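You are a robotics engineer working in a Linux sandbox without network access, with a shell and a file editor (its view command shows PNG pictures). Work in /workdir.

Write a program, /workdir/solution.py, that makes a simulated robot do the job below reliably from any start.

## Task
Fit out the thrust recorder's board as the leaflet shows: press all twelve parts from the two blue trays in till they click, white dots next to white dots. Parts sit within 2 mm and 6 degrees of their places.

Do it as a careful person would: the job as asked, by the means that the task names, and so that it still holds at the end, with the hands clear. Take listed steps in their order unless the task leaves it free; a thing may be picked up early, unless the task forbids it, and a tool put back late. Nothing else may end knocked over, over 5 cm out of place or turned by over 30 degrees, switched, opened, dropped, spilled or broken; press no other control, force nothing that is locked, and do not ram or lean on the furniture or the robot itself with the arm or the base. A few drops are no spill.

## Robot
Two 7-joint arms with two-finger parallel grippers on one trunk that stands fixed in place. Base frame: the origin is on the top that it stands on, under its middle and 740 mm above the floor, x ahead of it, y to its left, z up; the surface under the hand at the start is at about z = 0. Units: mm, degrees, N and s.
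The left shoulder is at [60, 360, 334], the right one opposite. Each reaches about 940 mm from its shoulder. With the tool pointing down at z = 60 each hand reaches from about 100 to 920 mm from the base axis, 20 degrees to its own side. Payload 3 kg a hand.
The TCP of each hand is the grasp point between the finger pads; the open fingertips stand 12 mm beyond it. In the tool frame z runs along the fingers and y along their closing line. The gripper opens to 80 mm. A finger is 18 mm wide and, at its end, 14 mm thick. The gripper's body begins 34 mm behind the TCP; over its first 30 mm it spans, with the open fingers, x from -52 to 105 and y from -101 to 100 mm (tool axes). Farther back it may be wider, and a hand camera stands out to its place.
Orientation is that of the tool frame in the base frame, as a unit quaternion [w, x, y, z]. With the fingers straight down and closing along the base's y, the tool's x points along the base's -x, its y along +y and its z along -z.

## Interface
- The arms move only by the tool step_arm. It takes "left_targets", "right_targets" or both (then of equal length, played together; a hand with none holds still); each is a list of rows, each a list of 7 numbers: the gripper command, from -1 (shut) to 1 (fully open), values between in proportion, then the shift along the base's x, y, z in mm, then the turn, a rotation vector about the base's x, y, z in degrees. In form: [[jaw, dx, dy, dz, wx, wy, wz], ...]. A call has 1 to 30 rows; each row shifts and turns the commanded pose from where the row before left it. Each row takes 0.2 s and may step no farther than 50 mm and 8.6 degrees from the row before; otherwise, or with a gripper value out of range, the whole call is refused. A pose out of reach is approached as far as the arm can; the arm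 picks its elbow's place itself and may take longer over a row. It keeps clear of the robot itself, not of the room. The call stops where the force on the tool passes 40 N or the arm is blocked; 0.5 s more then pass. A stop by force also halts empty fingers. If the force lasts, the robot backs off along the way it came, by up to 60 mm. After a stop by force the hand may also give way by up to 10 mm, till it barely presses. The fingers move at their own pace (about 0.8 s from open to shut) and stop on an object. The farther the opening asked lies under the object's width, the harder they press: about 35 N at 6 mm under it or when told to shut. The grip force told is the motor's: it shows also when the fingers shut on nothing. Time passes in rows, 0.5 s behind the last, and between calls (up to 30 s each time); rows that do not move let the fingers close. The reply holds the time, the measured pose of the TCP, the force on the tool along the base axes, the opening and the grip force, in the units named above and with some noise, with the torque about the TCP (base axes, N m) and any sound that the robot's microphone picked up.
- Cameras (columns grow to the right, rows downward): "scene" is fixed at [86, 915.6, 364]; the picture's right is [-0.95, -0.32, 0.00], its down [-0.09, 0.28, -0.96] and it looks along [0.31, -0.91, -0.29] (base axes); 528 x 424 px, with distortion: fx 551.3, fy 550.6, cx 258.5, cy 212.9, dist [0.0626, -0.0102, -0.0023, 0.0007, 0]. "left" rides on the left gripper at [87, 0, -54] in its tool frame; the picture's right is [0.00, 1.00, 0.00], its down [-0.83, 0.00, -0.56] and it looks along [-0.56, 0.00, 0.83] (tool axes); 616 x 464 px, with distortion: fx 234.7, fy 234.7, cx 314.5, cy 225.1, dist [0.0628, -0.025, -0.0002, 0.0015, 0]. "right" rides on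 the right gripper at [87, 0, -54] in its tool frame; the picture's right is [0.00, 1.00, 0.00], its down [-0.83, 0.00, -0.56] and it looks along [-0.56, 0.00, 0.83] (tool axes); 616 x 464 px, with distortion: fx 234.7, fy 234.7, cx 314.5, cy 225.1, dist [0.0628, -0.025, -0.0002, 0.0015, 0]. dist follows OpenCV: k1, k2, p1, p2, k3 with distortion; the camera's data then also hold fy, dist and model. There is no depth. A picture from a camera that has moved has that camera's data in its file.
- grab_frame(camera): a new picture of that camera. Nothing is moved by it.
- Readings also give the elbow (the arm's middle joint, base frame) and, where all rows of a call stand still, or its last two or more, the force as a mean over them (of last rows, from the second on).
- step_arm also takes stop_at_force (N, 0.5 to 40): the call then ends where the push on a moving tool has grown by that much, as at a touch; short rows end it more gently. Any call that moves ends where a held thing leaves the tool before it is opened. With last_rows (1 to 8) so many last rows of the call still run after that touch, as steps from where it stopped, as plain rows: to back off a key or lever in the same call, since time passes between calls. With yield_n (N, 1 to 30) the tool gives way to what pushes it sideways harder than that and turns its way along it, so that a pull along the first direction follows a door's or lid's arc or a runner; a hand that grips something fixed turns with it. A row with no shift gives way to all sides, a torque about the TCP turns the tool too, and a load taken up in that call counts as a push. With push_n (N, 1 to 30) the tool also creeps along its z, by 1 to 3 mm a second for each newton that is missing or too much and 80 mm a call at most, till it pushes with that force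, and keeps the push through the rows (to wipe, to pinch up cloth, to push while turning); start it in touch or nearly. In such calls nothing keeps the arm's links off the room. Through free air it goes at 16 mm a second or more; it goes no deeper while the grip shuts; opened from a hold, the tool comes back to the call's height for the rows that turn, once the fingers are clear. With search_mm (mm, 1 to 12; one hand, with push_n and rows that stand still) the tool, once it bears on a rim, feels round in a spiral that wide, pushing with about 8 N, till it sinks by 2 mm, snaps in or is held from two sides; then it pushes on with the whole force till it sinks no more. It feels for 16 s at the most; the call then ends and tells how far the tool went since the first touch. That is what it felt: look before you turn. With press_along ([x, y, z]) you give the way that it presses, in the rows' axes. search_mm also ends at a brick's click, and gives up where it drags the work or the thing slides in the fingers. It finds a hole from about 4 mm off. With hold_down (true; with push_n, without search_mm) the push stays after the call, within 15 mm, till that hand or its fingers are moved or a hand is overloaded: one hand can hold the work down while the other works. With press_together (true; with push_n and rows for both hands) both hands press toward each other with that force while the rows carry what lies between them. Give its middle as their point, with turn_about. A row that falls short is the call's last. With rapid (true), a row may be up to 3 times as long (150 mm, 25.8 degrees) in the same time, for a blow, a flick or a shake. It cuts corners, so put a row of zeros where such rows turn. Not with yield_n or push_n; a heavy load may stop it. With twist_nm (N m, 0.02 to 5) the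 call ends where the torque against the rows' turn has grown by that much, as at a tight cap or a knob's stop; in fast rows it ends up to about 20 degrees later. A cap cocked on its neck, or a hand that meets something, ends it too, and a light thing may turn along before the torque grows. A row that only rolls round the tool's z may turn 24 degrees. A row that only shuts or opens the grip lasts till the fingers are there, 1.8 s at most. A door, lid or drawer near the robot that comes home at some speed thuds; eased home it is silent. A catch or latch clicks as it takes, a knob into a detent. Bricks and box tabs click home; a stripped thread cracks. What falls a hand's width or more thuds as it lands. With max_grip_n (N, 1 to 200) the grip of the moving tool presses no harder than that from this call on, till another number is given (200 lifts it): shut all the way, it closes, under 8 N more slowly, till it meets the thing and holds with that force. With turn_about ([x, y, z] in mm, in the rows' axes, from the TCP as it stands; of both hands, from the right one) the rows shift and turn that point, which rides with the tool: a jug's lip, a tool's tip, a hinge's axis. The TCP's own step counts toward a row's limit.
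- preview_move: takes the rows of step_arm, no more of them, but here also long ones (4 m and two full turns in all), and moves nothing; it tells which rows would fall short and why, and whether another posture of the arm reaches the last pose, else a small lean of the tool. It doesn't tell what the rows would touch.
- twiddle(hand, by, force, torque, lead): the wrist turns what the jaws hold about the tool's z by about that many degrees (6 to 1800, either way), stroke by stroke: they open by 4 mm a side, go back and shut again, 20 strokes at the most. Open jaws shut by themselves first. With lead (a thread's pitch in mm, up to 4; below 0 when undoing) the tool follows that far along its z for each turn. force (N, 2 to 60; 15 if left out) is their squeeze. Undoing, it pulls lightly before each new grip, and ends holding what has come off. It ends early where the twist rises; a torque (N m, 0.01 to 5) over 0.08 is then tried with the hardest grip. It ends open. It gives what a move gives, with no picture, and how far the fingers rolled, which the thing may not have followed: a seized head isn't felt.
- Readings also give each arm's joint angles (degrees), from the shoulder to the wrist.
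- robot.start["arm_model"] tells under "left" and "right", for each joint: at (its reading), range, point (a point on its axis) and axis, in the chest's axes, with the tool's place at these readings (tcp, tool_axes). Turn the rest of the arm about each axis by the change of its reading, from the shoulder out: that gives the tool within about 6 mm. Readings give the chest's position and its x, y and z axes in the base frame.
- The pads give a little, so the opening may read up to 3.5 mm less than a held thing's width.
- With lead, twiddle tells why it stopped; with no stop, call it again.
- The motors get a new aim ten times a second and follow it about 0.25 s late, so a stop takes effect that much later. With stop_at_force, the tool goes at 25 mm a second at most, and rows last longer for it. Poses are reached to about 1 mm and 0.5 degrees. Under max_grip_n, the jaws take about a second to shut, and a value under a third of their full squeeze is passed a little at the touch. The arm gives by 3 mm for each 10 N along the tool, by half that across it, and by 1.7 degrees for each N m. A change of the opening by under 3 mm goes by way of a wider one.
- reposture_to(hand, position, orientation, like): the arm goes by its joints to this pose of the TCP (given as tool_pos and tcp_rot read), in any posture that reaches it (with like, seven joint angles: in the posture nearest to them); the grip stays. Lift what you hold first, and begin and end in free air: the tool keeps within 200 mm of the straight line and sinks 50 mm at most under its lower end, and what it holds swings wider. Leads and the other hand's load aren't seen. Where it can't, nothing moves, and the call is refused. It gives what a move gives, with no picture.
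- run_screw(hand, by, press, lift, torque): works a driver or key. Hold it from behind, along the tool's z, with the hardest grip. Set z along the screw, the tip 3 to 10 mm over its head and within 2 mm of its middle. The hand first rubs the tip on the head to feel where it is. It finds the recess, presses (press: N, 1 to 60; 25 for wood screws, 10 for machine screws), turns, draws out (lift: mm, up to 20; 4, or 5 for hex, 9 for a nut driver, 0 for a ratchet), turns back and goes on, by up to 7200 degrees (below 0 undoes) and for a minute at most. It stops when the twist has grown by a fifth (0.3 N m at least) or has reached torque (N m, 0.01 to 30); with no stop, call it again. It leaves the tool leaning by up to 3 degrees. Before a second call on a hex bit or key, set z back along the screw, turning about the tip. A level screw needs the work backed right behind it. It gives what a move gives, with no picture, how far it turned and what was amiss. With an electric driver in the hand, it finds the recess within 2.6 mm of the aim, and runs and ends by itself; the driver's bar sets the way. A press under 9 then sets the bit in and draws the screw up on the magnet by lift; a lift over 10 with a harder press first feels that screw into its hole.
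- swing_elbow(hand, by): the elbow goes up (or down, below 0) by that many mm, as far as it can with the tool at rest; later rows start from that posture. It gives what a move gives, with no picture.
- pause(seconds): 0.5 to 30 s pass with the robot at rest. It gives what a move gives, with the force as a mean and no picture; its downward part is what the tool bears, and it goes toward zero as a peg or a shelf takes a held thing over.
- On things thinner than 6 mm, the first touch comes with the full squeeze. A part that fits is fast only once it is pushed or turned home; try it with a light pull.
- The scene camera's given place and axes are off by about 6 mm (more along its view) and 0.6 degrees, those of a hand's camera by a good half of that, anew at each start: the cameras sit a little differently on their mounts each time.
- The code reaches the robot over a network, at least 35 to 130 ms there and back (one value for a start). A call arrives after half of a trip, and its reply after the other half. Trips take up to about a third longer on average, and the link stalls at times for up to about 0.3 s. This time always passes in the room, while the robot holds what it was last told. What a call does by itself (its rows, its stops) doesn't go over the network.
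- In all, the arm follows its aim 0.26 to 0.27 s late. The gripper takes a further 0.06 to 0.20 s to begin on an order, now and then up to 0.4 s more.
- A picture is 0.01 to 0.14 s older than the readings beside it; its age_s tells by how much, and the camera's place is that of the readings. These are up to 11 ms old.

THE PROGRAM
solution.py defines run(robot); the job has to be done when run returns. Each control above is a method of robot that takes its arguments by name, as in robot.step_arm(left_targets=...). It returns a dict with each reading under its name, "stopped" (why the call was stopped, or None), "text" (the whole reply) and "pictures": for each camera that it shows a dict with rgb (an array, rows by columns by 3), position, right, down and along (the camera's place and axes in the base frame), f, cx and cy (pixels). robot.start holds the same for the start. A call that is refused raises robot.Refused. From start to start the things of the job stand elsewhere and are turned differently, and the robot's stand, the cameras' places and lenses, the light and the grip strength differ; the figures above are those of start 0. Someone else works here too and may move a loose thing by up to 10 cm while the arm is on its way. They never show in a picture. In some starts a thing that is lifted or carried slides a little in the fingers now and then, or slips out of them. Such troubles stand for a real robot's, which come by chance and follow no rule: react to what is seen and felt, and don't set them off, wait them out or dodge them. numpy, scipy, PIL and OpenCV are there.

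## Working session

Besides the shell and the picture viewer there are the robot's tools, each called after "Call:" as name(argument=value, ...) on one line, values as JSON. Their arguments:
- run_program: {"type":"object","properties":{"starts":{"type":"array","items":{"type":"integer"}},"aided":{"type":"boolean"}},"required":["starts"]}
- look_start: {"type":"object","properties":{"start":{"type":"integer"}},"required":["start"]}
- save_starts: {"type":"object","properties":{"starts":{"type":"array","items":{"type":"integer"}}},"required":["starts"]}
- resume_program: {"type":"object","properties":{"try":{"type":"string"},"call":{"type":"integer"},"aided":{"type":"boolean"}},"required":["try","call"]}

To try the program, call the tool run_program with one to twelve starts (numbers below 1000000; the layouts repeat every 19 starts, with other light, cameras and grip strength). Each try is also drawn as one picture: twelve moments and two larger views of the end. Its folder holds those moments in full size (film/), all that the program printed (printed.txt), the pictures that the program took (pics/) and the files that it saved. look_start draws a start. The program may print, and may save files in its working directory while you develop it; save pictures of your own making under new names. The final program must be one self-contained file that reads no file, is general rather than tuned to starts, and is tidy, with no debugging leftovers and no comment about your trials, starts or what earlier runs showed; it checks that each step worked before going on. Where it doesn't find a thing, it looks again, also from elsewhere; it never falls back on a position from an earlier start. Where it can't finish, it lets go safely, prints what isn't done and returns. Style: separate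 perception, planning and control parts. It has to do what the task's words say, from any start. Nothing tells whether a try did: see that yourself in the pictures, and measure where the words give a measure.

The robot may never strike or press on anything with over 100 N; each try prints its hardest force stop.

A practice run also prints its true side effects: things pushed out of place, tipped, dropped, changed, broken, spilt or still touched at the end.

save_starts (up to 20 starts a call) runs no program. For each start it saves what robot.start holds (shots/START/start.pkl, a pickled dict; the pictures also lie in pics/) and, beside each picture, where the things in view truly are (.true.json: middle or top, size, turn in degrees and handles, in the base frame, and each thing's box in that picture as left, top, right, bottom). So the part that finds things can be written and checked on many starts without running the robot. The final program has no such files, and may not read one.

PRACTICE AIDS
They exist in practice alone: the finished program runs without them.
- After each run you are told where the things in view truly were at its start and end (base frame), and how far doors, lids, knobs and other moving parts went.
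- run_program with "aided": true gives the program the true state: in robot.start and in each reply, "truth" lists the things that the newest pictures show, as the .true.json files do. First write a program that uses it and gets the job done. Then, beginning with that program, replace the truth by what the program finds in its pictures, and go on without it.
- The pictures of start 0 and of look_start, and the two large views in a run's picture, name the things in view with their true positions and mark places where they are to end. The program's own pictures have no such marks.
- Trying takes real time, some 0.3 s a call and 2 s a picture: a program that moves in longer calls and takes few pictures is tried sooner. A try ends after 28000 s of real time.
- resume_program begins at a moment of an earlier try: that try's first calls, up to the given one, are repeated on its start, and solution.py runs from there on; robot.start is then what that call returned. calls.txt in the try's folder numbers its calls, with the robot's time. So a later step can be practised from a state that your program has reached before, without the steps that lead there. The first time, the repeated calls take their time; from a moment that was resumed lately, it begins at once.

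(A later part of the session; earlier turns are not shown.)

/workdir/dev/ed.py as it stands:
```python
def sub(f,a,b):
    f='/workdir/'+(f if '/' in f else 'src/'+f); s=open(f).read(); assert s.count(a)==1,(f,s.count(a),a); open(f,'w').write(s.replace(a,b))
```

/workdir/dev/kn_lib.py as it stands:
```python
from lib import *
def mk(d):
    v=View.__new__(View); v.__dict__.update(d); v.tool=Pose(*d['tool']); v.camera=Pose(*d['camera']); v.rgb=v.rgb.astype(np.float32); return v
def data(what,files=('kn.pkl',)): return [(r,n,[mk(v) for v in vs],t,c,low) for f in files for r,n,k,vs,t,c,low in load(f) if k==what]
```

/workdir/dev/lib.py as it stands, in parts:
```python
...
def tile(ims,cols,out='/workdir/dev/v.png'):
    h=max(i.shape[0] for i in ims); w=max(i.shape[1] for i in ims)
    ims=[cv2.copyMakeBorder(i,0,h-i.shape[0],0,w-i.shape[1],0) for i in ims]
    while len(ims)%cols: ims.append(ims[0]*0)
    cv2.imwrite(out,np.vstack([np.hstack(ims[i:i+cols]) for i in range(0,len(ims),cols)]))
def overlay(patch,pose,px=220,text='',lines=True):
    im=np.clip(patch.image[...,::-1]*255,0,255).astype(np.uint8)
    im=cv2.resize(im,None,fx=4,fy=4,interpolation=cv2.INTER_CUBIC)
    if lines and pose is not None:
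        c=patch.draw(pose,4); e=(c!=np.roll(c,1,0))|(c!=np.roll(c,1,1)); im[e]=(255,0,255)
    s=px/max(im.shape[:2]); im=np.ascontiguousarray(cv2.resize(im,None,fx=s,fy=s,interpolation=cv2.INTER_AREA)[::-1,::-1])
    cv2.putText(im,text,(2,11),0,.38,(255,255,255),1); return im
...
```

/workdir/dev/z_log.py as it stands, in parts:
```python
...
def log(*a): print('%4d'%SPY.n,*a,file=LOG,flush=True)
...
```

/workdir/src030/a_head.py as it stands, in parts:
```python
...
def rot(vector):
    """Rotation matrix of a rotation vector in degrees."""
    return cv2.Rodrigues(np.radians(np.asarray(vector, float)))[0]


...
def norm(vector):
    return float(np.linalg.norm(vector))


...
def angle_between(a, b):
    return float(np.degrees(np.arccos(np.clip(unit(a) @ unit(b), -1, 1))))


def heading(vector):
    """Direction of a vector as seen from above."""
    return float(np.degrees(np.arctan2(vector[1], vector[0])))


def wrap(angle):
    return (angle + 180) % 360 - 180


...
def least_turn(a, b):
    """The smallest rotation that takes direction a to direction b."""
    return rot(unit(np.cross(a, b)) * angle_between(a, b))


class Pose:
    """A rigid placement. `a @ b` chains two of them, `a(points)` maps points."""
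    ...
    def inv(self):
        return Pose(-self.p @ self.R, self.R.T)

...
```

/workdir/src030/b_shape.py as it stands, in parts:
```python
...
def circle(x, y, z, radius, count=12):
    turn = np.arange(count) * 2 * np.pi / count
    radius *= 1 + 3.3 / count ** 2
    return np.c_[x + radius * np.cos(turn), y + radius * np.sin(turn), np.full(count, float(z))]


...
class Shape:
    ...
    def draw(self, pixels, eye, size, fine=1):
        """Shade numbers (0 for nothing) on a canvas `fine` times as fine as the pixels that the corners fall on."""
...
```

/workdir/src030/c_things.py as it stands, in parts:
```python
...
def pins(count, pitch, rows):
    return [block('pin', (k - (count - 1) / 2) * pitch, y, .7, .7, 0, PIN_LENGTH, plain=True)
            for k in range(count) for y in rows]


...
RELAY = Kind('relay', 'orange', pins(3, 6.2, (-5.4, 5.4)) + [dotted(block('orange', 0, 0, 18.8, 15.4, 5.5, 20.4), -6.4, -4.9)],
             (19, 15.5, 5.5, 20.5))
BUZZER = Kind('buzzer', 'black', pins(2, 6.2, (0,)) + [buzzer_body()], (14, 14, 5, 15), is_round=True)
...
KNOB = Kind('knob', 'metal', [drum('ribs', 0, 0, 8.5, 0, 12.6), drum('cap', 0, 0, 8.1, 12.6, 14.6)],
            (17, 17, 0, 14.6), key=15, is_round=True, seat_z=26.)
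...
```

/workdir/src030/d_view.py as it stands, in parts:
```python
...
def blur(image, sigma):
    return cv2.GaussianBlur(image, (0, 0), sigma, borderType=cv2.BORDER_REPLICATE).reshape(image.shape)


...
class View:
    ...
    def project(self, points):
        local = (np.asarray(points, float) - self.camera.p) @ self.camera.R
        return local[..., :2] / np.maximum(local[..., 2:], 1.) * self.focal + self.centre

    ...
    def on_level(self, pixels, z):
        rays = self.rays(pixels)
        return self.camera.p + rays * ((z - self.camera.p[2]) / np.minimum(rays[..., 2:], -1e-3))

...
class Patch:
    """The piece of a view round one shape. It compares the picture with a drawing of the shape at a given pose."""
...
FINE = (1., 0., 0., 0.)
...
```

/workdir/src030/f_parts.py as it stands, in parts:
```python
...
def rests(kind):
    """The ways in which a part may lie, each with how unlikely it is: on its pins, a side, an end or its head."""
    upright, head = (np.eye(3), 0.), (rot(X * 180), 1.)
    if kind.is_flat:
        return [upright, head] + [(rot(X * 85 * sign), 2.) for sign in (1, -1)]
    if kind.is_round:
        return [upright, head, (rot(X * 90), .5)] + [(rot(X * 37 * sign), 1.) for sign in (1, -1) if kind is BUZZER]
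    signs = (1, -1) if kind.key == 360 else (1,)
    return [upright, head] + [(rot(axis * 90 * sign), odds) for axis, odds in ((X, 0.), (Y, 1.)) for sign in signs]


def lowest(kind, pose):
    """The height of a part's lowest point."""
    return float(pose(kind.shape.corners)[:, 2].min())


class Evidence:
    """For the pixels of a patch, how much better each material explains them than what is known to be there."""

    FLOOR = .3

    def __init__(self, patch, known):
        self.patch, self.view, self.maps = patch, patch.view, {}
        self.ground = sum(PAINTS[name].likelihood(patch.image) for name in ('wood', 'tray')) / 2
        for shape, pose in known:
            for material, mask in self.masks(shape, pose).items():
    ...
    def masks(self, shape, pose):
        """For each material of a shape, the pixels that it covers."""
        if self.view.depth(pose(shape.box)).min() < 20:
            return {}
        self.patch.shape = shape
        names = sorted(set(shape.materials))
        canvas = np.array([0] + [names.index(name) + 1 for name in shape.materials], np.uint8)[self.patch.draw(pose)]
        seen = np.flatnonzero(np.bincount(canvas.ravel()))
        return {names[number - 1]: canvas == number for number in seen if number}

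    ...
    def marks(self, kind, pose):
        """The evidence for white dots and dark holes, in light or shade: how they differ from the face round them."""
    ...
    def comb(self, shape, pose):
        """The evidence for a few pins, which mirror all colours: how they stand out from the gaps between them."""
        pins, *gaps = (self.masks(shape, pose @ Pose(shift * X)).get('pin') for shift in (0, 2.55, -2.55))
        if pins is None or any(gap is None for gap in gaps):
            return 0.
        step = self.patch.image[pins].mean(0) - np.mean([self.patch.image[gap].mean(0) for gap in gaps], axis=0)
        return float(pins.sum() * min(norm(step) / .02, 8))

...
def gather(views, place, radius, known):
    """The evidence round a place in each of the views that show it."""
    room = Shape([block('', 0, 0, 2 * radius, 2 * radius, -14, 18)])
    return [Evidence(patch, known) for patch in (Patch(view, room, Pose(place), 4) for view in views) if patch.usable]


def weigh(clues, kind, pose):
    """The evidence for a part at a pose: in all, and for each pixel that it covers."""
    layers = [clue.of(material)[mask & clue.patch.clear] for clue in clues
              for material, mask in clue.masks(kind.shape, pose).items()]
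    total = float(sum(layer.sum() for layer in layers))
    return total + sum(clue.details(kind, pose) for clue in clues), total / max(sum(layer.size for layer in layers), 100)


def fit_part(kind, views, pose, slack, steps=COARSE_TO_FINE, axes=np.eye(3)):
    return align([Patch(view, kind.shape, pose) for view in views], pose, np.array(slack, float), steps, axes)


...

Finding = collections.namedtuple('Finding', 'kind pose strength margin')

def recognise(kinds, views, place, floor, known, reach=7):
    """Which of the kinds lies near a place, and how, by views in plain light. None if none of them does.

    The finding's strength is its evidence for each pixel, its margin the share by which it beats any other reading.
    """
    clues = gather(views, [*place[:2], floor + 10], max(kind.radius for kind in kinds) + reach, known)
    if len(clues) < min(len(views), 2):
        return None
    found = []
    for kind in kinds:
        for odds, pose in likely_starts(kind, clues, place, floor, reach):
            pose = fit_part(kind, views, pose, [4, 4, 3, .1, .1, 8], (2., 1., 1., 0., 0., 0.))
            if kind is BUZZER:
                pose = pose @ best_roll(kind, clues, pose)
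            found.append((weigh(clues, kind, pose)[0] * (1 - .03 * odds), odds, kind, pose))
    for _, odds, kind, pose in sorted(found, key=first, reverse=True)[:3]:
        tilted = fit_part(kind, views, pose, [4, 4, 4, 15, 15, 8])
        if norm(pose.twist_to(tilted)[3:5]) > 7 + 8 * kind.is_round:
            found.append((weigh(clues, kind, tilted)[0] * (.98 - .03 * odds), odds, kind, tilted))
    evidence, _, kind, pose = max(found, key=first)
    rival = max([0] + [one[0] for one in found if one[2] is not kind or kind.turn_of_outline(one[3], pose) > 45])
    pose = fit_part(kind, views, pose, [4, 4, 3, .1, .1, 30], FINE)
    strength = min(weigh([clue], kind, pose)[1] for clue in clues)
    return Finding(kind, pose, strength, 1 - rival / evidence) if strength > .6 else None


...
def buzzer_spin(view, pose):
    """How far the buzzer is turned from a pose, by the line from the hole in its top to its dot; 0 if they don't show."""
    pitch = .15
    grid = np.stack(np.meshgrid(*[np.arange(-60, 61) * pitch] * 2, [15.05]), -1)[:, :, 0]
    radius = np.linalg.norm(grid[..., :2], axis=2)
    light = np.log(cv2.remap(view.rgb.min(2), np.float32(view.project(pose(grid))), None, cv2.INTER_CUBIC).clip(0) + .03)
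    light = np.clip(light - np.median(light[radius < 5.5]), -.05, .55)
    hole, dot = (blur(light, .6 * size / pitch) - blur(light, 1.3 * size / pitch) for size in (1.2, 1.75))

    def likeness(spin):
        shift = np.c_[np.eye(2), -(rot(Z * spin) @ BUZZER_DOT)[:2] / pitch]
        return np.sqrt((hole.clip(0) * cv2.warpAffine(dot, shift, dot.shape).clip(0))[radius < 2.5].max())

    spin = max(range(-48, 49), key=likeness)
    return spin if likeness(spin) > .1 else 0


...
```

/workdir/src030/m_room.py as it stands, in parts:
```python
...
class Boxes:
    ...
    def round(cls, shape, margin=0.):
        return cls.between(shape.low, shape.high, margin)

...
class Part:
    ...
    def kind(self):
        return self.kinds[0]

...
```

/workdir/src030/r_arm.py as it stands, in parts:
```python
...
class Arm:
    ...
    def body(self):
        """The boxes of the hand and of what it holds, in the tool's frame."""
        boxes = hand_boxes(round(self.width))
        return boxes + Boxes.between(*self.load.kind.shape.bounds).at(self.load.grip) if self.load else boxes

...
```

View /workdir/dev/v.png

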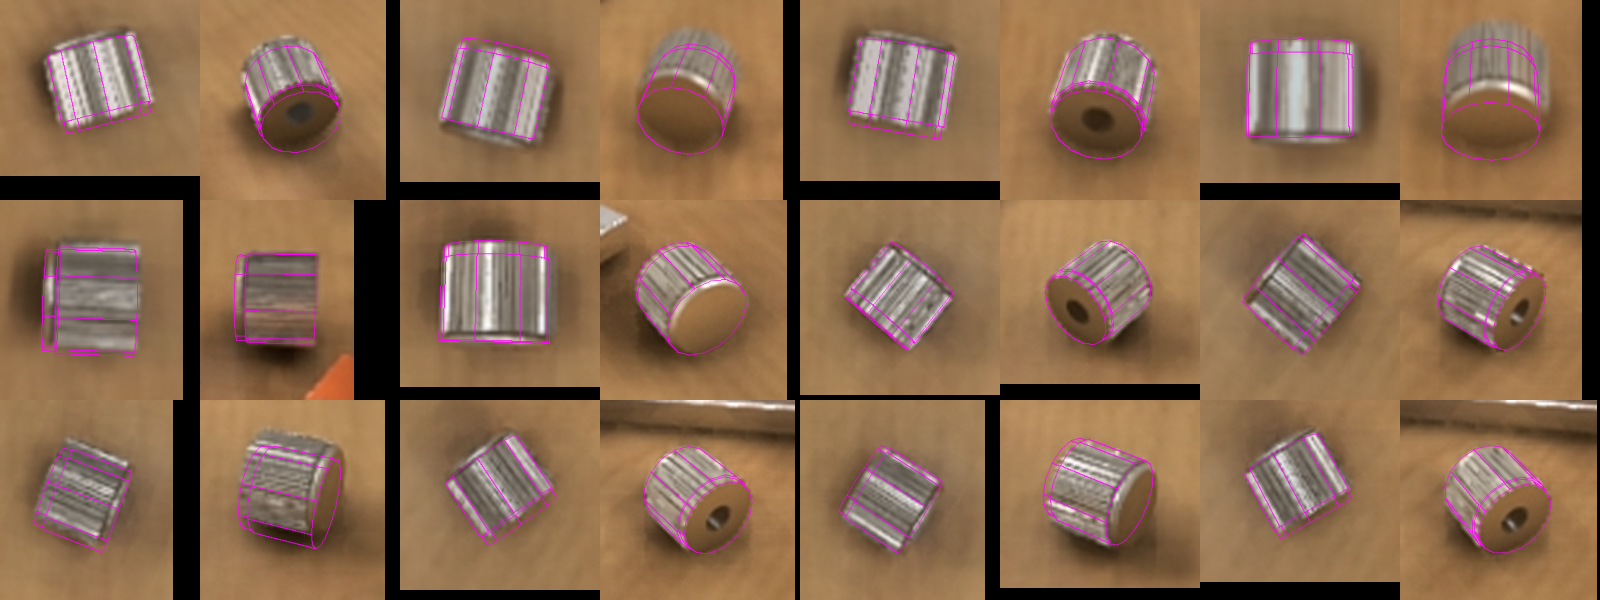

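```bash
cd /workdir/dev; export OMP_NUM_THREADS=1; grep -n "'ribs'\|'cap'\|\.materials\|KNOB" ../src/*.py | cut -c1-170; cat ../src/g_survey.py | sed -n 60,138p
```

```text
../src/b_shape.py:57:        self.materials = [shade[0] for shade in self.shades]
../src/c_things.py:83:KNOB = Kind('knob', 'metal', [drum('ribs', 0, 0, 8.5, 0, 12.6), drum('cap', 0, 0, 8.1, 12.6, 14.6)],
../src/c_things.py:85:KINDS = (AMPLIFIER, CURRENT, FUSE, CLOCK, PROCESSOR, RELAY, BUZZER, DISPLAY, PLUG, KNOB)
../src/c_things.py:123:    Socket('MENU', KNOB, 33, -44),
../src/c_things.py:165:    'cap': Paint((.71, .68, .64), .05, .22, .03), 'ribs': Paint((.33, .28, .23), .3, .05, .2),
../src/e_board.py:62:        colours = np.array([PAINTS[material].colour for material in shape.materials])
../src/f_parts.py:55:        names = sorted(set(shape.materials))
../src/f_parts.py:56:        canvas = np.array([0] + [names.index(name) + 1 for name in shape.materials], np.uint8)[self.patch.draw(pose)]
../src/g_survey.py:10:    ((KNOB, BUZZER), ('cap', 'black'), 2))
../src/m_room.py:204:        return norm((pose.p - seat.p)[:2]) < 2.5 and kind.turn_between(pose, seat) < MOST_TURN + 2 * (kind is KNOB)
../src/t_job.py:9:PRESSES = {kind: (SHAFT_Z - kind.seat_z, .8, 6.) if kind is KNOB else (PIN_LENGTH, 1.2, 19.) for kind in KINDS}
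../src/t_job.py:252:        is_seen = has_clicked and socket.kind is KNOB or self.scout.sees_seated(arm.name, socket, views)
../src/t_job.py:256:            if (has_clicked or clicks_now) + (is_seen or is_felt and socket.kind is KNOB) + is_felt < 2:
            cv2.fillConvexPoly(mask, np.round(self.chart.pixels(corners)).astype(np.int32), 1)
        return mask > 0

    def find_trays(self):
        mask = self.merged([tray > wood + .5 for tray, wood in zip(self.tray, self.wood)], 10) > .5
        trays = []
        for blob in blobs(grow(shrink(shrink(grow(mask, 3), 3), 12), 12), 10000)[:2]:
            middle, _, yaw = cv2.minAreaRect(np.argwhere(blob)[:, ::-1].astype(np.float32))
            pose = Pose(self.chart.places(middle), rot(Z * yaw))
            near = sorted(self.views, key=lambda view: norm(view.camera.p - pose.p))[:2]
            trays.append(align([Patch(view, TRAY, pose) for view in near], pose, np.array([5, 5, .1, .01, .01, 2]),
                               (2., 2., 1., 1., 0., 0.)))
        return trays

    def find_leaflet(self):
        """The middle of the leaflet's lower edge: where a white strip of its width borders on something else."""
        colours = [np.moveaxis(view.rgb, -1, 0) for view in self.views]
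        white = self.merged([(.61 * red < blue) & (blue < 1.1 * red) & (green > .4) for red, green, blue in colours], 0)
        half = int(LEAFLET_WIDTH / 2 / self.chart.pitch)
        pattern = np.zeros((2 * half + 41, 161), np.float32)
        pattern[8:-8, 74:90] = -1
        pattern[20:-20, 80:90] = 1
        found = []
        for yaw in np.arange(-25, 25.1, .5):
            turned = cv2.warpAffine(pattern, cv2.getRotationMatrix2D((80, half + 20), -yaw, 1), pattern.shape[::-1])
            _, score, _, corner = cv2.minMaxLoc(cv2.matchTemplate(np.pad(white, ((0, 0), (0, 70))), turned, cv2.TM_CCORR))
            found.append((score, Pose(self.chart.places(np.add(corner, (79.5, half + 20))), rot(Z * yaw))))
        return max(found, key=first)[1]

    def find_table(self):
        """Between which y the table is seen."""
        rows = np.flatnonzero((self.merged([wood > .3 for wood in self.wood], 0) > .5).sum(1) > 60)
        return self.chart.low[1] + self.chart.pitch * rows[[0, -1]]

    def find_clutter(self, known):
        """Where bulky things stand that are none of the known ones; and the same with their thin ends."""
        strange = (self.merged([wood < .3 for wood in self.wood], 0) > .4) & ~known
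        strange = shrink(grow(strange, 2), 2)
        bulk = grow(shrink(strange, 12), 12)
        whole = bulk
        for _ in range(12):
            whole = grow(whole, 2) & strange
        return bulk, whole

    def find_parts(self, weight, known, seated):
        """For each group of lookalikes, the places where one may lie: (evidence, kinds, place, is among the likeliest).

        `weight` tells for each place how likely a loose part is there.
        """
        clues = [Evidence(Patch(view, DECK, Pose(view.camera.p * FLAT[:3]), 1000), known) for view in self.views]
        in_the_open = cv2.filter2D(self.merged([clue.ground > .3 for clue in clues], 10), -1, disc(22))
        weight = weight * np.clip(4 * in_the_open - 1.8, 0, 1) * np.clip(10 * self.levels[10][1].sum(0), 0, 1)
        found, free = [], weight > 0
        for kinds, colours, count in LOOKALIKES:
            count -= sum(socket.kind in kinds for socket in seated)
            if count <= 0:
                continue
            evidence = self.merged([np.clip(np.max([clue.of(name) for name in colours], axis=0), 0, 4) for clue in clues], 10)
            radius = max(kind.radius for kind in kinds) / self.chart.pitch
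            inner, wide = (cv2.filter2D(evidence * free, -1, disc(share * radius)) for share in (.85, 1.8))
            score = np.float32(blur(inner - wide, 2.) * weight * free)
            for rank in range(count + 3):
                _, strength, _, pixel = cv2.minMaxLoc(score)
                distance = np.hypot(*(np.indices(score.shape) - np.reshape(pixel[::-1], (2, 1, 1))))
                score[distance < radius] = 0
                free &= (distance > .9 * radius) | (rank >= count)
                found.append((strength, kinds, self.chart.places(pixel, 10), rank < count))
        return found

    def find_stands(self, tray):
        """Which slotted stands a tray has, and how they are turned: the choice that lies on the darkest places."""
        dark = self.merged([np.clip(1 - view.rgb[..., 2] / PAINTS['tray'].colour[2], 0, .3) for view in self.views], 10)
        choices = [(stands, tray @ Pose(R=rot(Z * turn))) for stands in TRAY_STANDS for turn in (0, 90)]

        def darkness(choice):
            under = self.footprint(*choice)
            return dark[under].mean() - dark[grow(under, 7) & ~grow(under, 4)].mean()

        return max(choices, key=darkness)
```

```bash
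cd /workdir/dev; export OMP_NUM_THREADS=1; cat ed.py; cat > e5.py <<'E'
from ed import sub
sub('f_parts.py','''    if kind.is_round:
        return [upright, head, (rot(X * 90), .5)] + [(rot(X * 37 * sign), 1.) for sign in (1, -1) if kind is BUZZER]
''','''    if kind is KNOB:  # its outline is much the same however it lies
        return [upright]
    if kind is BUZZER:
        return [upright, head, (rot(X * 90), .5)] + [(rot(X * 37 * sign), 1.) for sign in (1, -1)]
''')
sub('f_parts.py','''class Evidence:
''','''def looks_of(shape, pose):
    """The material that each shade looks like. A knob that isn't upright mirrors the lamps, or else the floor."""
    if shape is not KNOB.shape or pose.R[2, 2] > .9:
        return shape.materials
    rises = dict(zip(shape.shade_of, shape.normals @ pose.R[2]))
    return ['cap' if rises[number] > .3 else 'pin' for number in sorted(rises)]


class Evidence:
''')
sub('f_parts.py','''        self.patch.shape = shape
        names = sorted(set(shape.materials))
        canvas = np.array([0] + [names.index(name) + 1 for name in shape.materials], np.uint8)[self.patch.draw(pose)]
''','''        self.patch.shape, looks = shape, looks_of(shape, pose)
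        names = sorted(set(looks))
        canvas = np.array([0] + [names.index(name) + 1 for name in looks], np.uint8)[self.patch.draw(pose)]
''')
sub('f_parts.py','''    if kind.is_round:
        odds, pose = starts[0]
        starts.append((odds, pose @ Pose(2 * kind.body.mean(0), rot(X * 180))))
''','''    if kind is BUZZER:
        odds, pose = starts[0]
        starts.append((odds, end_for_end(kind, pose)))
''')
sub('f_parts.py','''def lowest(kind, pose):
''','''def end_for_end(kind, pose):
    """The pose at which a part's body fills the same room with its top and its foot swapped."""
    return pose @ Pose(2 * kind.body.mean(0), rot(X * 180))


def lowest(kind, pose):
''')
sub('f_parts.py','''Finding = collections''','''SAMPLE_PITCH = .15


def sampled(view, pose, channel):
    """How light (as a logarithm) a view shows a pose's xy plane near its origin; and each sample's distance from that."""
    grid = np.stack(np.meshgrid(*[np.arange(-60, 61) * SAMPLE_PITCH] * 2, [0.]), -1)[:, :, 0]
    light = cv2.remap(channel(view.rgb, axis=2), np.float32(view.project(pose(grid))), None, cv2.INTER_CUBIC)
    return np.log(light.clip(0) + .03), np.linalg.norm(grid, axis=2)


def stripes(view, place):
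    """How strongly a view shows stripes on the level at a place, and along which direction."""
    light, radius = sampled(view, Pose(place), np.min)
    sizes, ways = np.linalg.eigh(np.cov(np.stack(np.gradient(light, SAMPLE_PITCH)[::-1])[:, radius < 4.5]))
    return np.sqrt(sizes[1] - sizes[0]), np.r_[ways[:, 0], 0]


def knob_at_rest(views, pose, floor):
    """How the knob lies, given its pose if it stood: on its side it shows its ribs above, and its foot has a bore.

    Also tells whether any view shows one of its ends well enough.
    """
    middle = pose(KNOB.shape.middle)
    ribs = [stripes(view, middle + KNOB.height / 2 * Z) for view in views]
    if min(ribs, key=first)[0] > .07:
        turn, middle = least_turn(Z, ribs[0][1]), views[0].on_level(views[0].project(middle), floor + KNOB.body[1, 0])
        pose = fit_part(KNOB, views[:1], Pose(middle - turn @ KNOB.shape.middle, turn), [3, 3, .1, .1, .1, 8])
    ends = [(abs(angle_between(view.camera.p - end.p, -end.R[:, 2]) - 45), view, end)
            for view in views for end in (pose, end_for_end(KNOB, pose))]
    misfit, view, end = min(ends, key=first)
    if misfit > 25:
        return pose, False
    light, radius = sampled(view, end, np.max)
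    has_bore = np.median(light[(4 < radius) & (radius < 6)]) - np.median(light[radius < 2.5]) > .12
    return end if has_bore else end_for_end(KNOB, end), True


Finding = collections''')
sub('f_parts.py','''    pose = fit_part(kind, views, pose, [4, 4, 3, .1, .1, 30], FINE)
    strength = min(weigh([clue], kind, pose)[1] for clue in clues)
    return Finding(kind, pose, strength, 1 - rival / evidence) if strength > .6 else None
''','''    pose, is_clear = fit_part(kind, views, pose, [4, 4, 3, .1, .1, 30], FINE), True
    if kind is KNOB:
        pose, is_clear = knob_at_rest(views, pose, floor)
    strength = min(weigh([clue], kind, pose)[1] for clue in clues)
    return Finding(kind, pose, strength, (1 - rival / evidence) * is_clear) if strength > .6 else None
''')
sub('f_parts.py','''    pitch = .15
    grid = np.stack(np.meshgrid(*[np.arange(-60, 61) * pitch] * 2, [15.05]), -1)[:, :, 0]
    radius = np.linalg.norm(grid[..., :2], axis=2)
    light = np.log(cv2.remap(view.rgb.min(2), np.float32(view.project(pose(grid))), None, cv2.INTER_CUBIC).clip(0) + .03)
    light = np.clip(light - np.median(light[radius < 5.5]), -.05, .55)
    hole, dot = (blur(light, .6 * size / pitch) - blur(light, 1.3 * size / pitch) for size in (1.2, 1.75))
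''','''    light, radius = sampled(view, pose @ Pose(15.05 * Z), np.min)
    light = np.clip(light - np.median(light[radius < 5.5]), -.05, .55)
    hole, dot = (blur(light, .6 * size) - blur(light, 1.3 * size) for size in np.array([1.2, 1.75]) / SAMPLE_PITCH)
''')
sub('f_parts.py','''BUZZER_DOT)[:2] / pitch]''','''BUZZER_DOT)[:2] / SAMPLE_PITCH]''')
E
python3 e5.py; cat > kn_4.py <<'E'
from kn_lib import *
import lib
_s=lib.sampled; B=[]
def sp(v,p,ch):
    l,r=_s(v,p,ch)
    if ch is np.max: B.append(np.median(l[(4<r)&(r<6)])-np.median(l[r<2.5]))
    return l,r
lib.sampled=sp; ims=[]
for r,n,vs,t,c,low in data('knob',sys.argv[1:]):
    if r<'016': continue
    B.clear(); floor=t['centre'][2]-(9 if 40<t['tilt']<140 else 7.7)
    f=recognise((KNOB,BUZZER),vs,c,floor,())
    if f is None: print(r,n,None); continue
    print(r[4:],n,t['tilt'],f.kind.name,(f.pose(KNOB.shape.middle)-t['centre']).round(1),'up %.1f'%f.pose.R[2,2],'yaw %.0f'%wrap(heading(f.pose.R[:,2])-90-t['yaw'])*(abs(f.pose.R[2,2])<.7),'s%.1f m%.2f'%f[2:],np.round(B,2))
    if t['tilt']>40: ims+=[overlay(Patch(v,KNOB.shape,f.pose),f.pose,200) for v in vs]
tile(ims,8)
E
python3 kn_4.py kn.pkl
```

```text
def sub(f,a,b):
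    f='/workdir/'+(f if '/' in f else 'src/'+f); s=open(f).read(); assert s.count(a)==1,(f,s.count(a),a); open(f,'w').write(s.replace(a,b))Traceback (most recent call last):
  File "/workdir/dev/kn_4.py", line 14, in <module>
    print(r[4:],n,t['tilt'],f.kind.name,(f.pose(KNOB.shape.middle)-t['centre']).round(1),'up %.1f'%f.pose.R[2,2],'yaw %.0f'%wrap(heading(f.pose.R[:,2])-90-t['yaw'])*(abs(f.pose.R[2,2])<.7),'s%.1f m%.2f'%f[2:],np.round(B,2))
                                                                                                                 ~~~~~~~~~~~~~~~~~~~~~~~~~~~~~~~~~~~~~~~~~~~~~~~~~~~^^~~~~~~~~~~~~~~~~~~~~~~
TypeError: can't multiply sequence by non-int of type 'numpy.bool'
```

```bash
cd /workdir/dev; export OMP_NUM_THREADS=1; sed -i "s/\*(abs(f.pose.R\[2,2\])<.7)/*int(abs(f.pose.R[2,2])<.7)/" kn_4.py; python3 kn_4.py kn.pkl
```

```text
start79 248 0 knob [ 0.2 -0.1 -0.2] up 1.0  s0.9 m0.93 [-0.03]
start87 376 0 knob [ 0.1 -0.  -0.9] up 1.0  s1.8 m0.93 [-0.01]
start91 563 0 knob [ 0.4  0.5 -0.3] up 1.0  s2.6 m0.99 [-0.01]
start102 244 0 knob [ 0.8 -0.1 -0.4] up 1.0  s3.9 m0.88 [-0.01]
start107 256 0 knob [-0.  -0.4 -1.6] up 1.0  s3.1 m0.83 [-0.01]
start109 135 0 knob [ 0.4 -0.3 -1.5] up 1.0  s3.2 m0.98 [-0.02]
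start96 142 0 knob [-0.3  0.1 -0.7] up 1.0  s2.3 m0.93 [-0.01]
start96 220 0 knob [-0.1 -0.1 -0.5] up 1.0  s2.3 m0.92 [-0.01]
start96 269 0 knob [-0.1  0.1 -0.5] up 1.0  s2.8 m0.92 [-0.01]
start96 357 0 knob [ 0.  -0.1 -0.8] up 1.0  s3.6 m0.83 [-0.]
start97 226 0 knob [-0.   0.3 -1.5] up 1.0  s3.1 m0.95 [0.01]
start98 284 0 knob [0.2 0.5 0.6] up 1.0  s2.7 m0.92 [0.01]
start136 136 0 knob [ 0.3  0.  -2. ] up 1.0  s3.4 m0.94 [-0.01]
start136 303 0 knob [ 0.2 -0.7  0.2] up 1.0  s0.7 m0.93 [-0.01]
start142 288 0 knob [ 0.5 -0.4 -0.7] up 1.0  s1.9 m0.90 [-0.02]
start145 194 0 knob [-0.2 -0.4 -1. ] up 1.0  s2.4 m0.90 [-0.]
start147 135 0 knob [ 0.5 -0.  -1.5] up 1.0  s3.2 m0.98 [-0.03]
start147 238 0 knob [ 0.6 -0.4 -0.3] up 1.0  s3.1 m0.90 [-0.]
start155 244 0 knob [ 0.1 -1.4  0.4] up 1.0  s1.3 m1.00 [-0.02]
start155 831 0 knob [-0.2 -0.   0.2] up 1.0  s1.7 m0.92 [-0.01]
start201 186 0 knob [ 0.   0.1 -0.5] up 1.0  s2.9 m0.90 [-0.]
start204 183 0 knob [ 0.6 -0.2 -0.6] up 1.0  s2.0 m0.95 [-0.01]
start205 141 0 knob [ 0.   0.2 -2.4] up 1.0  s2.5 m0.82 [-0.01]
start205 282 0 knob [-0.   0.1 -2.4] up 1.0  s2.7 m0.84 [-0.]
start207 185 0 knob [-0.   0.2 -0.2] up 1.0  s1.2 m0.95 [0.01]
start220 189 0 knob [ 0.1 -0.1 -0.8] up 1.0  s1.5 m0.97 [-0.01]
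start223 292 0 knob [ 0.  -0.3 -1. ] up 1.0  s3.1 m0.94 [0.01]
start223 364 87 knob [-0.4 -2.4 -0.5] up -0.0 yaw -9 s1.7 m0.89 [0.09]
start223 428 87 knob [-0.3 -2.5 -0.5] up 0.0 yaw 172 s1.5 m0.93 [-0.02]
start223 541 87 knob [-0.5 -2.2 -0.5] up -0.0 yaw -7 s2.0 m0.88 [0.1]
start223 663 87 knob [ 0.1 -2.8 -0.5] up 0.0 yaw 173 s1.8 m0.92 [-0.01]
start223 854 90 knob [-0.7 -0.7 -0.5] up 0.0 yaw -2 s1.8 m0.00 []
start225 237 0 knob [ 0.6 -0.4 -0.3] up 1.0  s2.9 m0.90 [0.01]
start225 486 0 knob [ 0.5 -0.9 -0.8] up 1.0  s1.8 m0.67 [-0.]
start226 143 0 knob [ 0.  -0.1  0. ] up 1.0  s1.7 m0.95 [0.]
start226 221 87 knob [ 0.9 -0.8 -0.5] up -0.0 yaw -2 s2.2 m0.94 [-0.]
start226 339 87 knob [-0.9 -0.7 -0.5] up 0.0 yaw -3 s2.5 m0.88 [0.63]
start226 424 87 knob [-1.5  0.2 -0.5] up 0.0 yaw 176 s2.9 m0.75 [0.12]
start226 544 87 knob [-2.9 -0.2 -0.5] up -0.0 yaw 178 s2.5 m0.00 []
start226 606 87 knob [-1.9  1.6 -0.5] up 0.0 yaw -2 s2.3 m0.81 [0.16]
start226 721 87 knob [-1.6  1.5 -0.5] up 0.0 yaw -1 s2.5 m0.74 [0.06]
start226 781 87 knob [ 0.2  0.2 -0.5] up 0.0 yaw -2 s2.6 m0.81 [0.46]
```

View /workdir/dev/v.png

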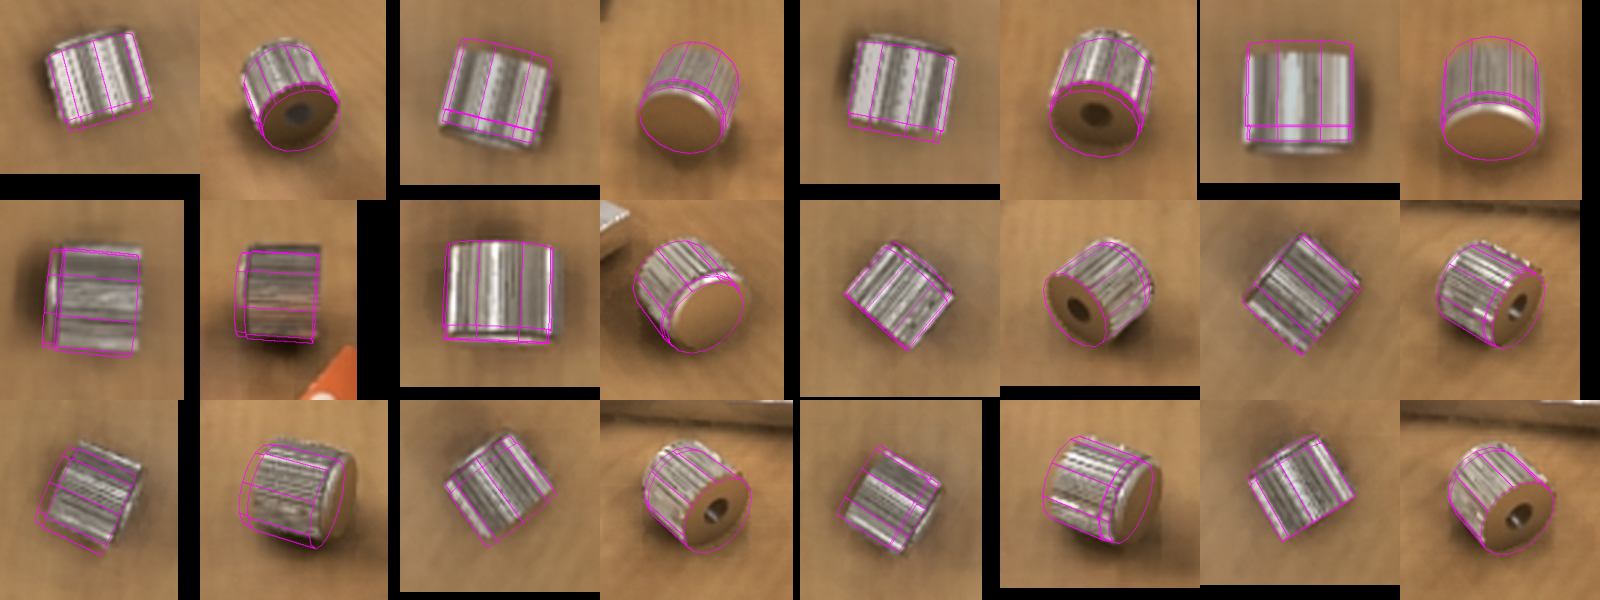

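```bash
cd /workdir/dev; export OMP_NUM_THREADS=1; cat > e5.py <<'E'
from ed import sub
sub('f_parts.py','''        pose = fit_part(KNOB, views[:1], Pose(middle - turn @ KNOB.shape.middle, turn), [3, 3, .1, .1, .1, 8])
''','''        pose = Pose(middle - turn @ KNOB.shape.middle, turn)
''')
sub('f_parts.py','''    has_bore = np.median(light[(4 < radius) & (radius < 6)]) - np.median(light[radius < 2.5]) > .12
''','''    has_bore = bore_depth(light, radius) > .1
''')
sub('f_parts.py','''def knob_at_rest(''','''def bore_depth(light, radius):
    light = blur(light, .7 / SAMPLE_PITCH)
    around = [np.roll(light, shift, (0, 1)) for shift in np.round(circle(0, 0, 0, 4.8 / SAMPLE_PITCH)[:, :2]).astype(int)]
    return (np.percentile(around, 25, axis=0) - light)[radius < 3].max()


def knob_at_rest(''')
E
python3 e5.py; sed -i 's/B.append(np.median.*/B.append(bore_depth(l,r))/' kn_4.py; sed -i "s/^    if t\['tilt'\]>40: ims/    if t['tilt']>40: print('       ',*[(fit_part(KNOB,w,f.pose,[2,2,.3,.1,.1,2])(KNOB.shape.middle)-t['centre']).round(1) for w in (vs[:1],vs)])\n&/" kn_4.py; python3 kn_4.py kn.pkl | awk '$3==0{printf "%s ",$NF; next}{print}'
```

```text
[0.] [-0.] [-0.02] [-0.04] [-0.01] [-0.06] [-0.04] [-0.04] [0.03] [-0.02] [0.01] [0.04] [-0.02] [-0.01] [0.03] [-0.01] [-0.04] [0.02] [-0.06] [-0.07] [-0.02] [-0.03] [-0.03] [-0.02] [0.01] [-0.01] [0.01] start223 364 87 knob [-0.4 -1.3 -0.5] up 0.0 yaw 167 s2.7 m0.89 [0.38]
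        [ 0.1 -0.6 -0.5] [ 0.  -0.5 -0.6]
start223 428 87 knob [-0.8 -1.  -0.5] up 0.0 yaw 176 s1.8 m0.93 [-0.06]
        [ 0.3 -0.2 -0.5] [ 0.2 -0.1 -0.5]
start223 541 87 knob [-0.4 -0.7 -0.5] up -0.0 yaw 175 s2.3 m0.88 [0.48]
        [-0.1 -0.3 -0.5] [-0.1 -0.3 -0.7]
start223 663 87 knob [ 0.  -1.5 -0.5] up -0.0 yaw 173 s2.4 m0.92 [-0.07]
        [ 0.2 -0.9 -0.5] [ 0.1 -0.2 -0.4]
start223 854 90 knob [ 0.3  0.  -0.5] up 0.0 yaw 2 s2.0 m0.00 []
        [-0.7 -0.5 -0.5] [-0.1  0.8  0.1]
[-0.01] [-0.02] [0.] start226 221 87 knob [ 0.1 -0.4 -0.5] up -0.0 yaw -0 s2.2 m0.94 [-0.1]
        [ 1.1 -0.8 -0.5] [-0.2 -0.8 -0. ]
start226 339 87 knob [-1.4 -0.5 -0.5] up 0.0 yaw -2 s2.4 m0.88 [0.64]
        [-0.3 -0.1 -0.5] [-0.2 -0.  -0.5]
start226 424 87 knob [ 0.2 -0.2 -0.5] up 0.0 yaw -2 s2.8 m0.75 [0.55]
        [-0.7 -0.  -0.5] [-0.7 -0.1 -0.1]
start226 544 87 knob [-1.7 -0.5 -0.5] up -0.0 yaw -176 s3.6 m0.00 []
        [-3.  -0.2 -0.5] [-0.9 -1.  -1.1]
start226 606 87 knob [-0.3  0.6 -0.5] up 0.0 yaw -3 s2.6 m0.81 [0.59]
        [ 0.1  0.7 -0.5] [-0.6  0.6 -0.1]
start226 721 87 knob [ 0.9  0.1 -0.5] up -0.0 yaw -180 s3.1 m0.00 []
        [-1.6  1.5 -0.5] [-0.3  0.9 -0.1]
start226 781 87 knob [ 0.6 -0.4 -0.5] up 0.0 yaw -3 s2.6 m0.81 [0.58]
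        [ 0.6 -0.1 -0.5] [ 0.4 -0.1 -0.6]
```

```bash
cd /workdir/dev; export OMP_NUM_THREADS=1; cat > e5.py <<'E'
from ed import sub
sub('f_parts.py','''def bore_depth(light, radius):
    light = blur(light, .7 / SAMPLE_PITCH)
    around = [np.roll(light, shift, (0, 1)) for shift in np.round(circle(0, 0, 0, 4.8 / SAMPLE_PITCH)[:, :2]).astype(int)]
    return (np.percentile(around, 25, axis=0) - light)[radius < 3].max()
''','''def shows_bore(view, pose):
    """Whether a view shows a spot, darker than all round it, where the knob at this pose would have its bore."""
    light, radius = sampled(view, pose, np.max)
    light, ring = blur(light, .7 / SAMPLE_PITCH), np.round(circle(0, 0, 0, 4.8 / SAMPLE_PITCH)[:, :2]).astype(int)
    around = np.percentile([np.roll(light, shift, (0, 1)) for shift in ring], 25, axis=0)
    return (around - light)[radius < 3].max() > .2
''')
sub('f_parts.py','''    light, radius = sampled(view, end, np.max)
    has_bore = bore_depth(light, radius) > .1
    return end if has_bore else end_for_end(KNOB, end), True
''','''    return end if shows_bore(view, end) else end_for_end(KNOB, end), True
''')
E
python3 e5.py; cat > rl_1.py <<'E'
from kn_lib import *
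import lib
ims=[]
for r,n,vs,t,c,low in data('relay',sys.argv[1:]):
    if t['tilt']<40: continue
    floor=max(0,4*round(low/4))
    f=recognise((RELAY,),vs,c,floor,())
    clues=gather(vs,c,RELAY.radius+7,()); o=[]
    for p in (f.pose,end_for_end(RELAY,f.pose),end_for_end(RELAY,f.pose)@Pose(R=rot(Z*180))):
        o.append('| err %.1f w %.0f marks %.0f comb %.0f'%(norm(p(RELAY.shape.middle)-t['centre']),weigh(clues,RELAY,p)[0],sum(c.marks(RELAY,p) for c in clues),sum(c.comb(RELAY.shape,p) for c in clues)))
    print(r[4:],n,'m%.2f'%f.margin,*o)
    ims+=[overlay(Patch(v,RELAY.shape,f.pose),f.pose,200,str(v.n),lines=False) for v in vs]
tile(ims,8)
E
python3 rl_1.py kn.pkl
```

```text
start211 256 m0.00 | err 5.3 w 14224 marks -121 comb 23 | err 0.4 w 14042 marks 0 comb 1424 | err 0.4 w 14042 marks 0 comb 1424
start211 263 m0.01 | err 5.3 w 22187 marks -91 comb 45 | err 0.4 w 21880 marks 0 comb 2003 | err 0.4 w 21880 marks 0 comb 2003
start211 361 m0.00 | err 5.7 w 14776 marks -133 comb 45 | err 0.3 w 14674 marks 0 comb 1340 | err 0.3 w 14674 marks 0 comb 1340
start211 365 m0.00 | err 5.7 w 23264 marks -212 comb 79 | err 0.2 w 23069 marks 0 comb 1728 | err 0.2 w 23069 marks 0 comb 1728
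start211 462 m0.03 | err 0.7 w 14710 marks 260 comb 770 | err 5.1 w 14014 marks 0 comb 374 | err 5.1 w 14014 marks 0 comb 374
start217 249 m0.02 | err 0.4 w 13846 marks 232 comb 81 | err 5.6 w 13130 marks 0 comb 108 | err 5.6 w 13130 marks 0 comb 108
start217 259 m0.03 | err 0.4 w 21033 marks 289 comb 626 | err 5.6 w 20170 marks 0 comb 163 | err 5.6 w 20170 marks 0 comb 163
start219 376 m0.04 | err 0.8 w 15779 marks 300 comb 1067 | err 4.9 w 15169 marks 0 comb 511 | err 4.9 w 15169 marks 0 comb 511
```

View /workdir/dev/v.png

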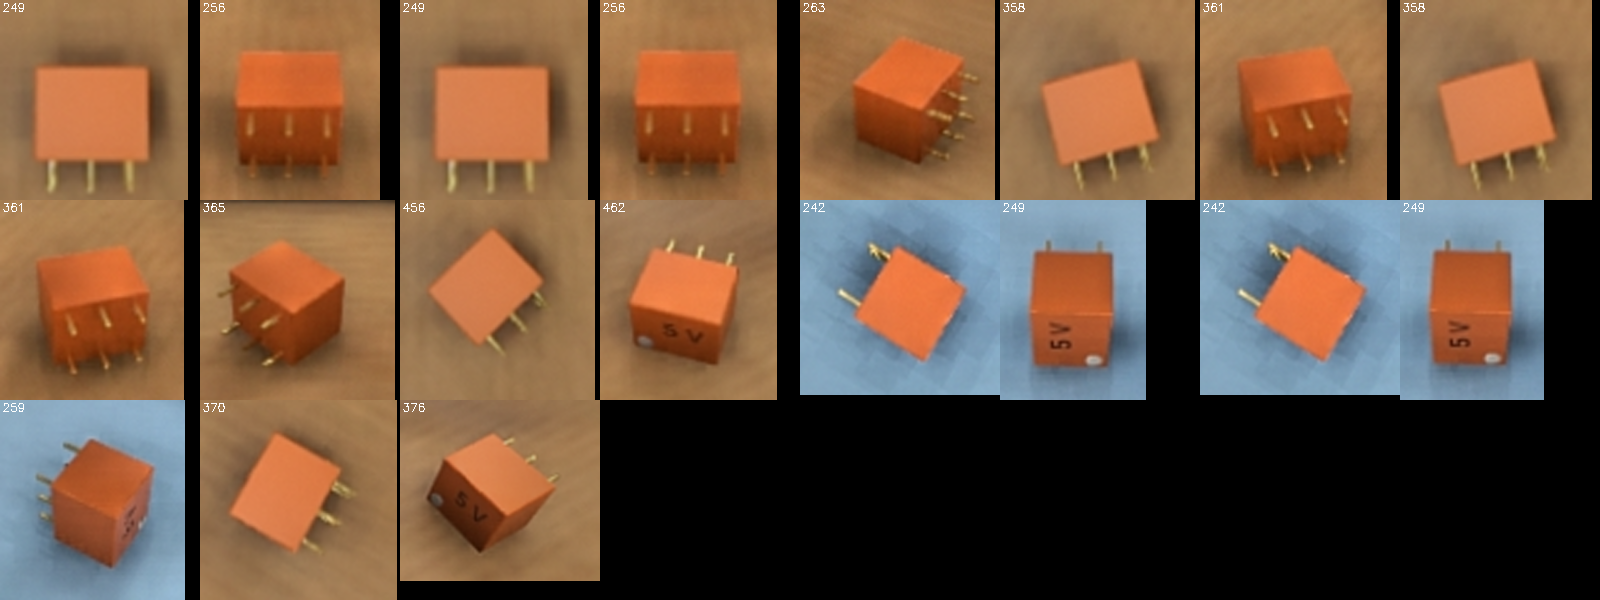

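```bash
cd /workdir/dev; export OMP_NUM_THREADS=1; cat > rl_2.py <<'E'
from kn_lib import *
import lib
def comb2(s,shape,pose):
    pins, *gaps = (s.masks(shape, pose @ Pose(shift * X)).get('pin') for shift in (0, 2.55, -2.55))
    if pins is None or any(gap is None for gap in gaps): return 0.
    step = np.median(s.patch.image[pins],0) - np.mean([np.median(s.patch.image[gap],0) for gap in gaps], axis=0)
    return float(pins.sum() * min(norm(step) / .02, 8))
centre = Pose(RELAY.body.mean(0))
for r,n,vs,t,c,low in data('relay',sys.argv[1:]):
    if r<'016': continue
    floor=max(0,4*round(low/4))
    f=recognise((RELAY,),vs,c,floor,())
    if not f: print(r,n,None); continue
    clues=gather(vs,c,RELAY.radius+7,()); o=[]
    for roll in range(0,360,90):
        ps=[f.pose @ centre @ Pose(R=rot(X*roll) @ rot(Z*turn)) @ centre.inv() for turn in (0,180)]; p=ps[0]
        o.append('| %4.0f %4.0f %4.0f'%(max(sum(c.marks(RELAY,q) for c in clues) for q in ps),sum(c.comb(RELAY.shape,p) for c in clues),sum(comb2(c,RELAY.shape,p) for c in clues)))
    print(r[9:].rjust(3),n,'t%2d m%.2f e%.0f'%(t['tilt'],f.margin,norm(f.pose(RELAY.shape.middle)-t['centre'])),*o)
E
python3 rl_2.py kn.pkl
```

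```text
 87 521 t 0 m0.08 e1 |  840   51   41 | -117   39   55 |    0  488  169 |    0  242  599
 91 521 t 0 m0.09 e1 |  771   14   15 |    0  234  668 |    0  351  153 | -108   74   47
102 244 t 0 m0.07 e1 |  894   20   14 |    0  105  199 |    0  467  290 |  -91   93  124
102 274 t 0 m0.08 e1 |  883   20   20 |   35   68   89 |    0  375  101 |    0  122  203
105 216 t 0 m0.07 e0 | 1181    0    0 |    0  131   68 |    0 1016  391 |   63  608  336
109 135 t 0 m0.08 e1 |  951   50   72 | -146   67  108 |    0  611  244 |    0  301  161
 95 141 t 0 m0.07 e2 |  639   42   68 |    0  252  912 |    0  389  546 | -122   81   21
 96 142 t 0 m0.08 e1 |  974  112  112 |    0   81  119 |    0  554  243 |  -31   47  112
 96 220 t 0 m0.08 e1 |  950  104  104 |    0  106  212 |    0  472   70 |  -23   74  139
 96 269 t 0 m0.07 e1 |  902   96   96 |    0   72  165 |    0  629  579 |   41  116  138
 96 357 t 0 m0.07 e1 |  868   71   35 |    0  139  262 |    0  593 1033 | -229   33   23
 98 135 t 0 m0.08 e1 |  999   32    9 |  -28  360  349 |    0 1513 1685 |  -97   96  106
147 135 t 0 m0.09 e1 |  945   81   75 | -163   91  108 |    0  795  465 |    0  298  134
147 238 t 0 m0.09 e1 | 1046   54   18 |    0  213  393 |    0  351  168 | -170  112  249
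155 425 t 0 m0.09 e1 |  431   67   63 | -158   29   53 |    0  974  292 |    0  178  190
155 524 t 0 m0.08 e1 |  985   37   33 |  -90   41   72 |    0  735  265 |    0  196  409
192 283 t 0 m0.08 e1 |  732  200  114 | -134  121  227 |    0  482  893 |    0  474  532
198 137 t 0 m0.07 e0 |  623   37   36 |    0  115   95 |    0  340  101 |    0   61   88
200 188 t 0 m0.07 e1 |  813   32   32 |    0  151  226 |    0  421  194 |   99  311  418
204 183 t 0 m0.07 e1 |  429   63   53 |  -17  250  351 |    0  332  243 |    0   59  132
211 180 t 0 m0.06 e1 |  572   24    9 |    0  133  588 |    0  502  728 |   37  284  194
211 256 t90 m0.00 e5 | -116   23   67 |    0  221  266 |    0 1424 1360 | -224   60   99
211 263 t90 m0.01 e5 |  -91   45  104 |    0  239  428 |    0 2003 1767 | -273  107  153
211 361 t90 m0.00 e6 | -133   45   43 | -205   61   28 |    0 1340 1095 |    0  247  355
211 365 t90 m0.00 e6 | -193   79   42 |    0  270  445 |    0 1728 1660 | -277  116  102
211 462 t90 m0.03 e1 |  260  770  689 |    0  269  247 |    0  374  604 | -272   18   15
214 396 t 0 m0.08 e1 | 1208    0    0 |  -50  169  204 |    0  468  197 | -123  155  281
217 173 t 0 m0.08 e0 |  841   10   11 |    0  124  238 |    0  393  143 |   -9   85   78
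217 249 t90 m0.02 e0 |  232   81  108 |    0   60  129 |    0  108   51 |    0   64  122
217 259 t90 m0.03 e0 |  289  626  753 |    0   97  617 |    0  163  150 |  -81  271  429
219 294 t 0 m0.09 e1 |  834  199  142 |    0  135  166 |    0  665  789 | -151   67  111
219 376 t90 m0.04 e1 |  300 1067 1031 |    0  216  397 |    0  511  604 | -215   16    9
221 342 t 0 m0.06 e1 |  792  149  151 |    0  213  300 |    0  150  580 |  -74  171  300
223 292 t 0 m0.09 e1 | 1015   40   26 |    0  255  474 |    0  393  147 | -155   59   99
223 364 t 0 m0.07 e1 |  819   63   56 | -130   30   51 |    0  392  295 |    0  217  106
223 428 t 0 m0.07 e0 |  947   45   48 |    0  214  163 |    0  261  415 | -172   65   96
223 854 t 0 m0.09 e1 | 1115   33   43 | -159   94   62 |    0 1069  608 |  -23  179  763
```

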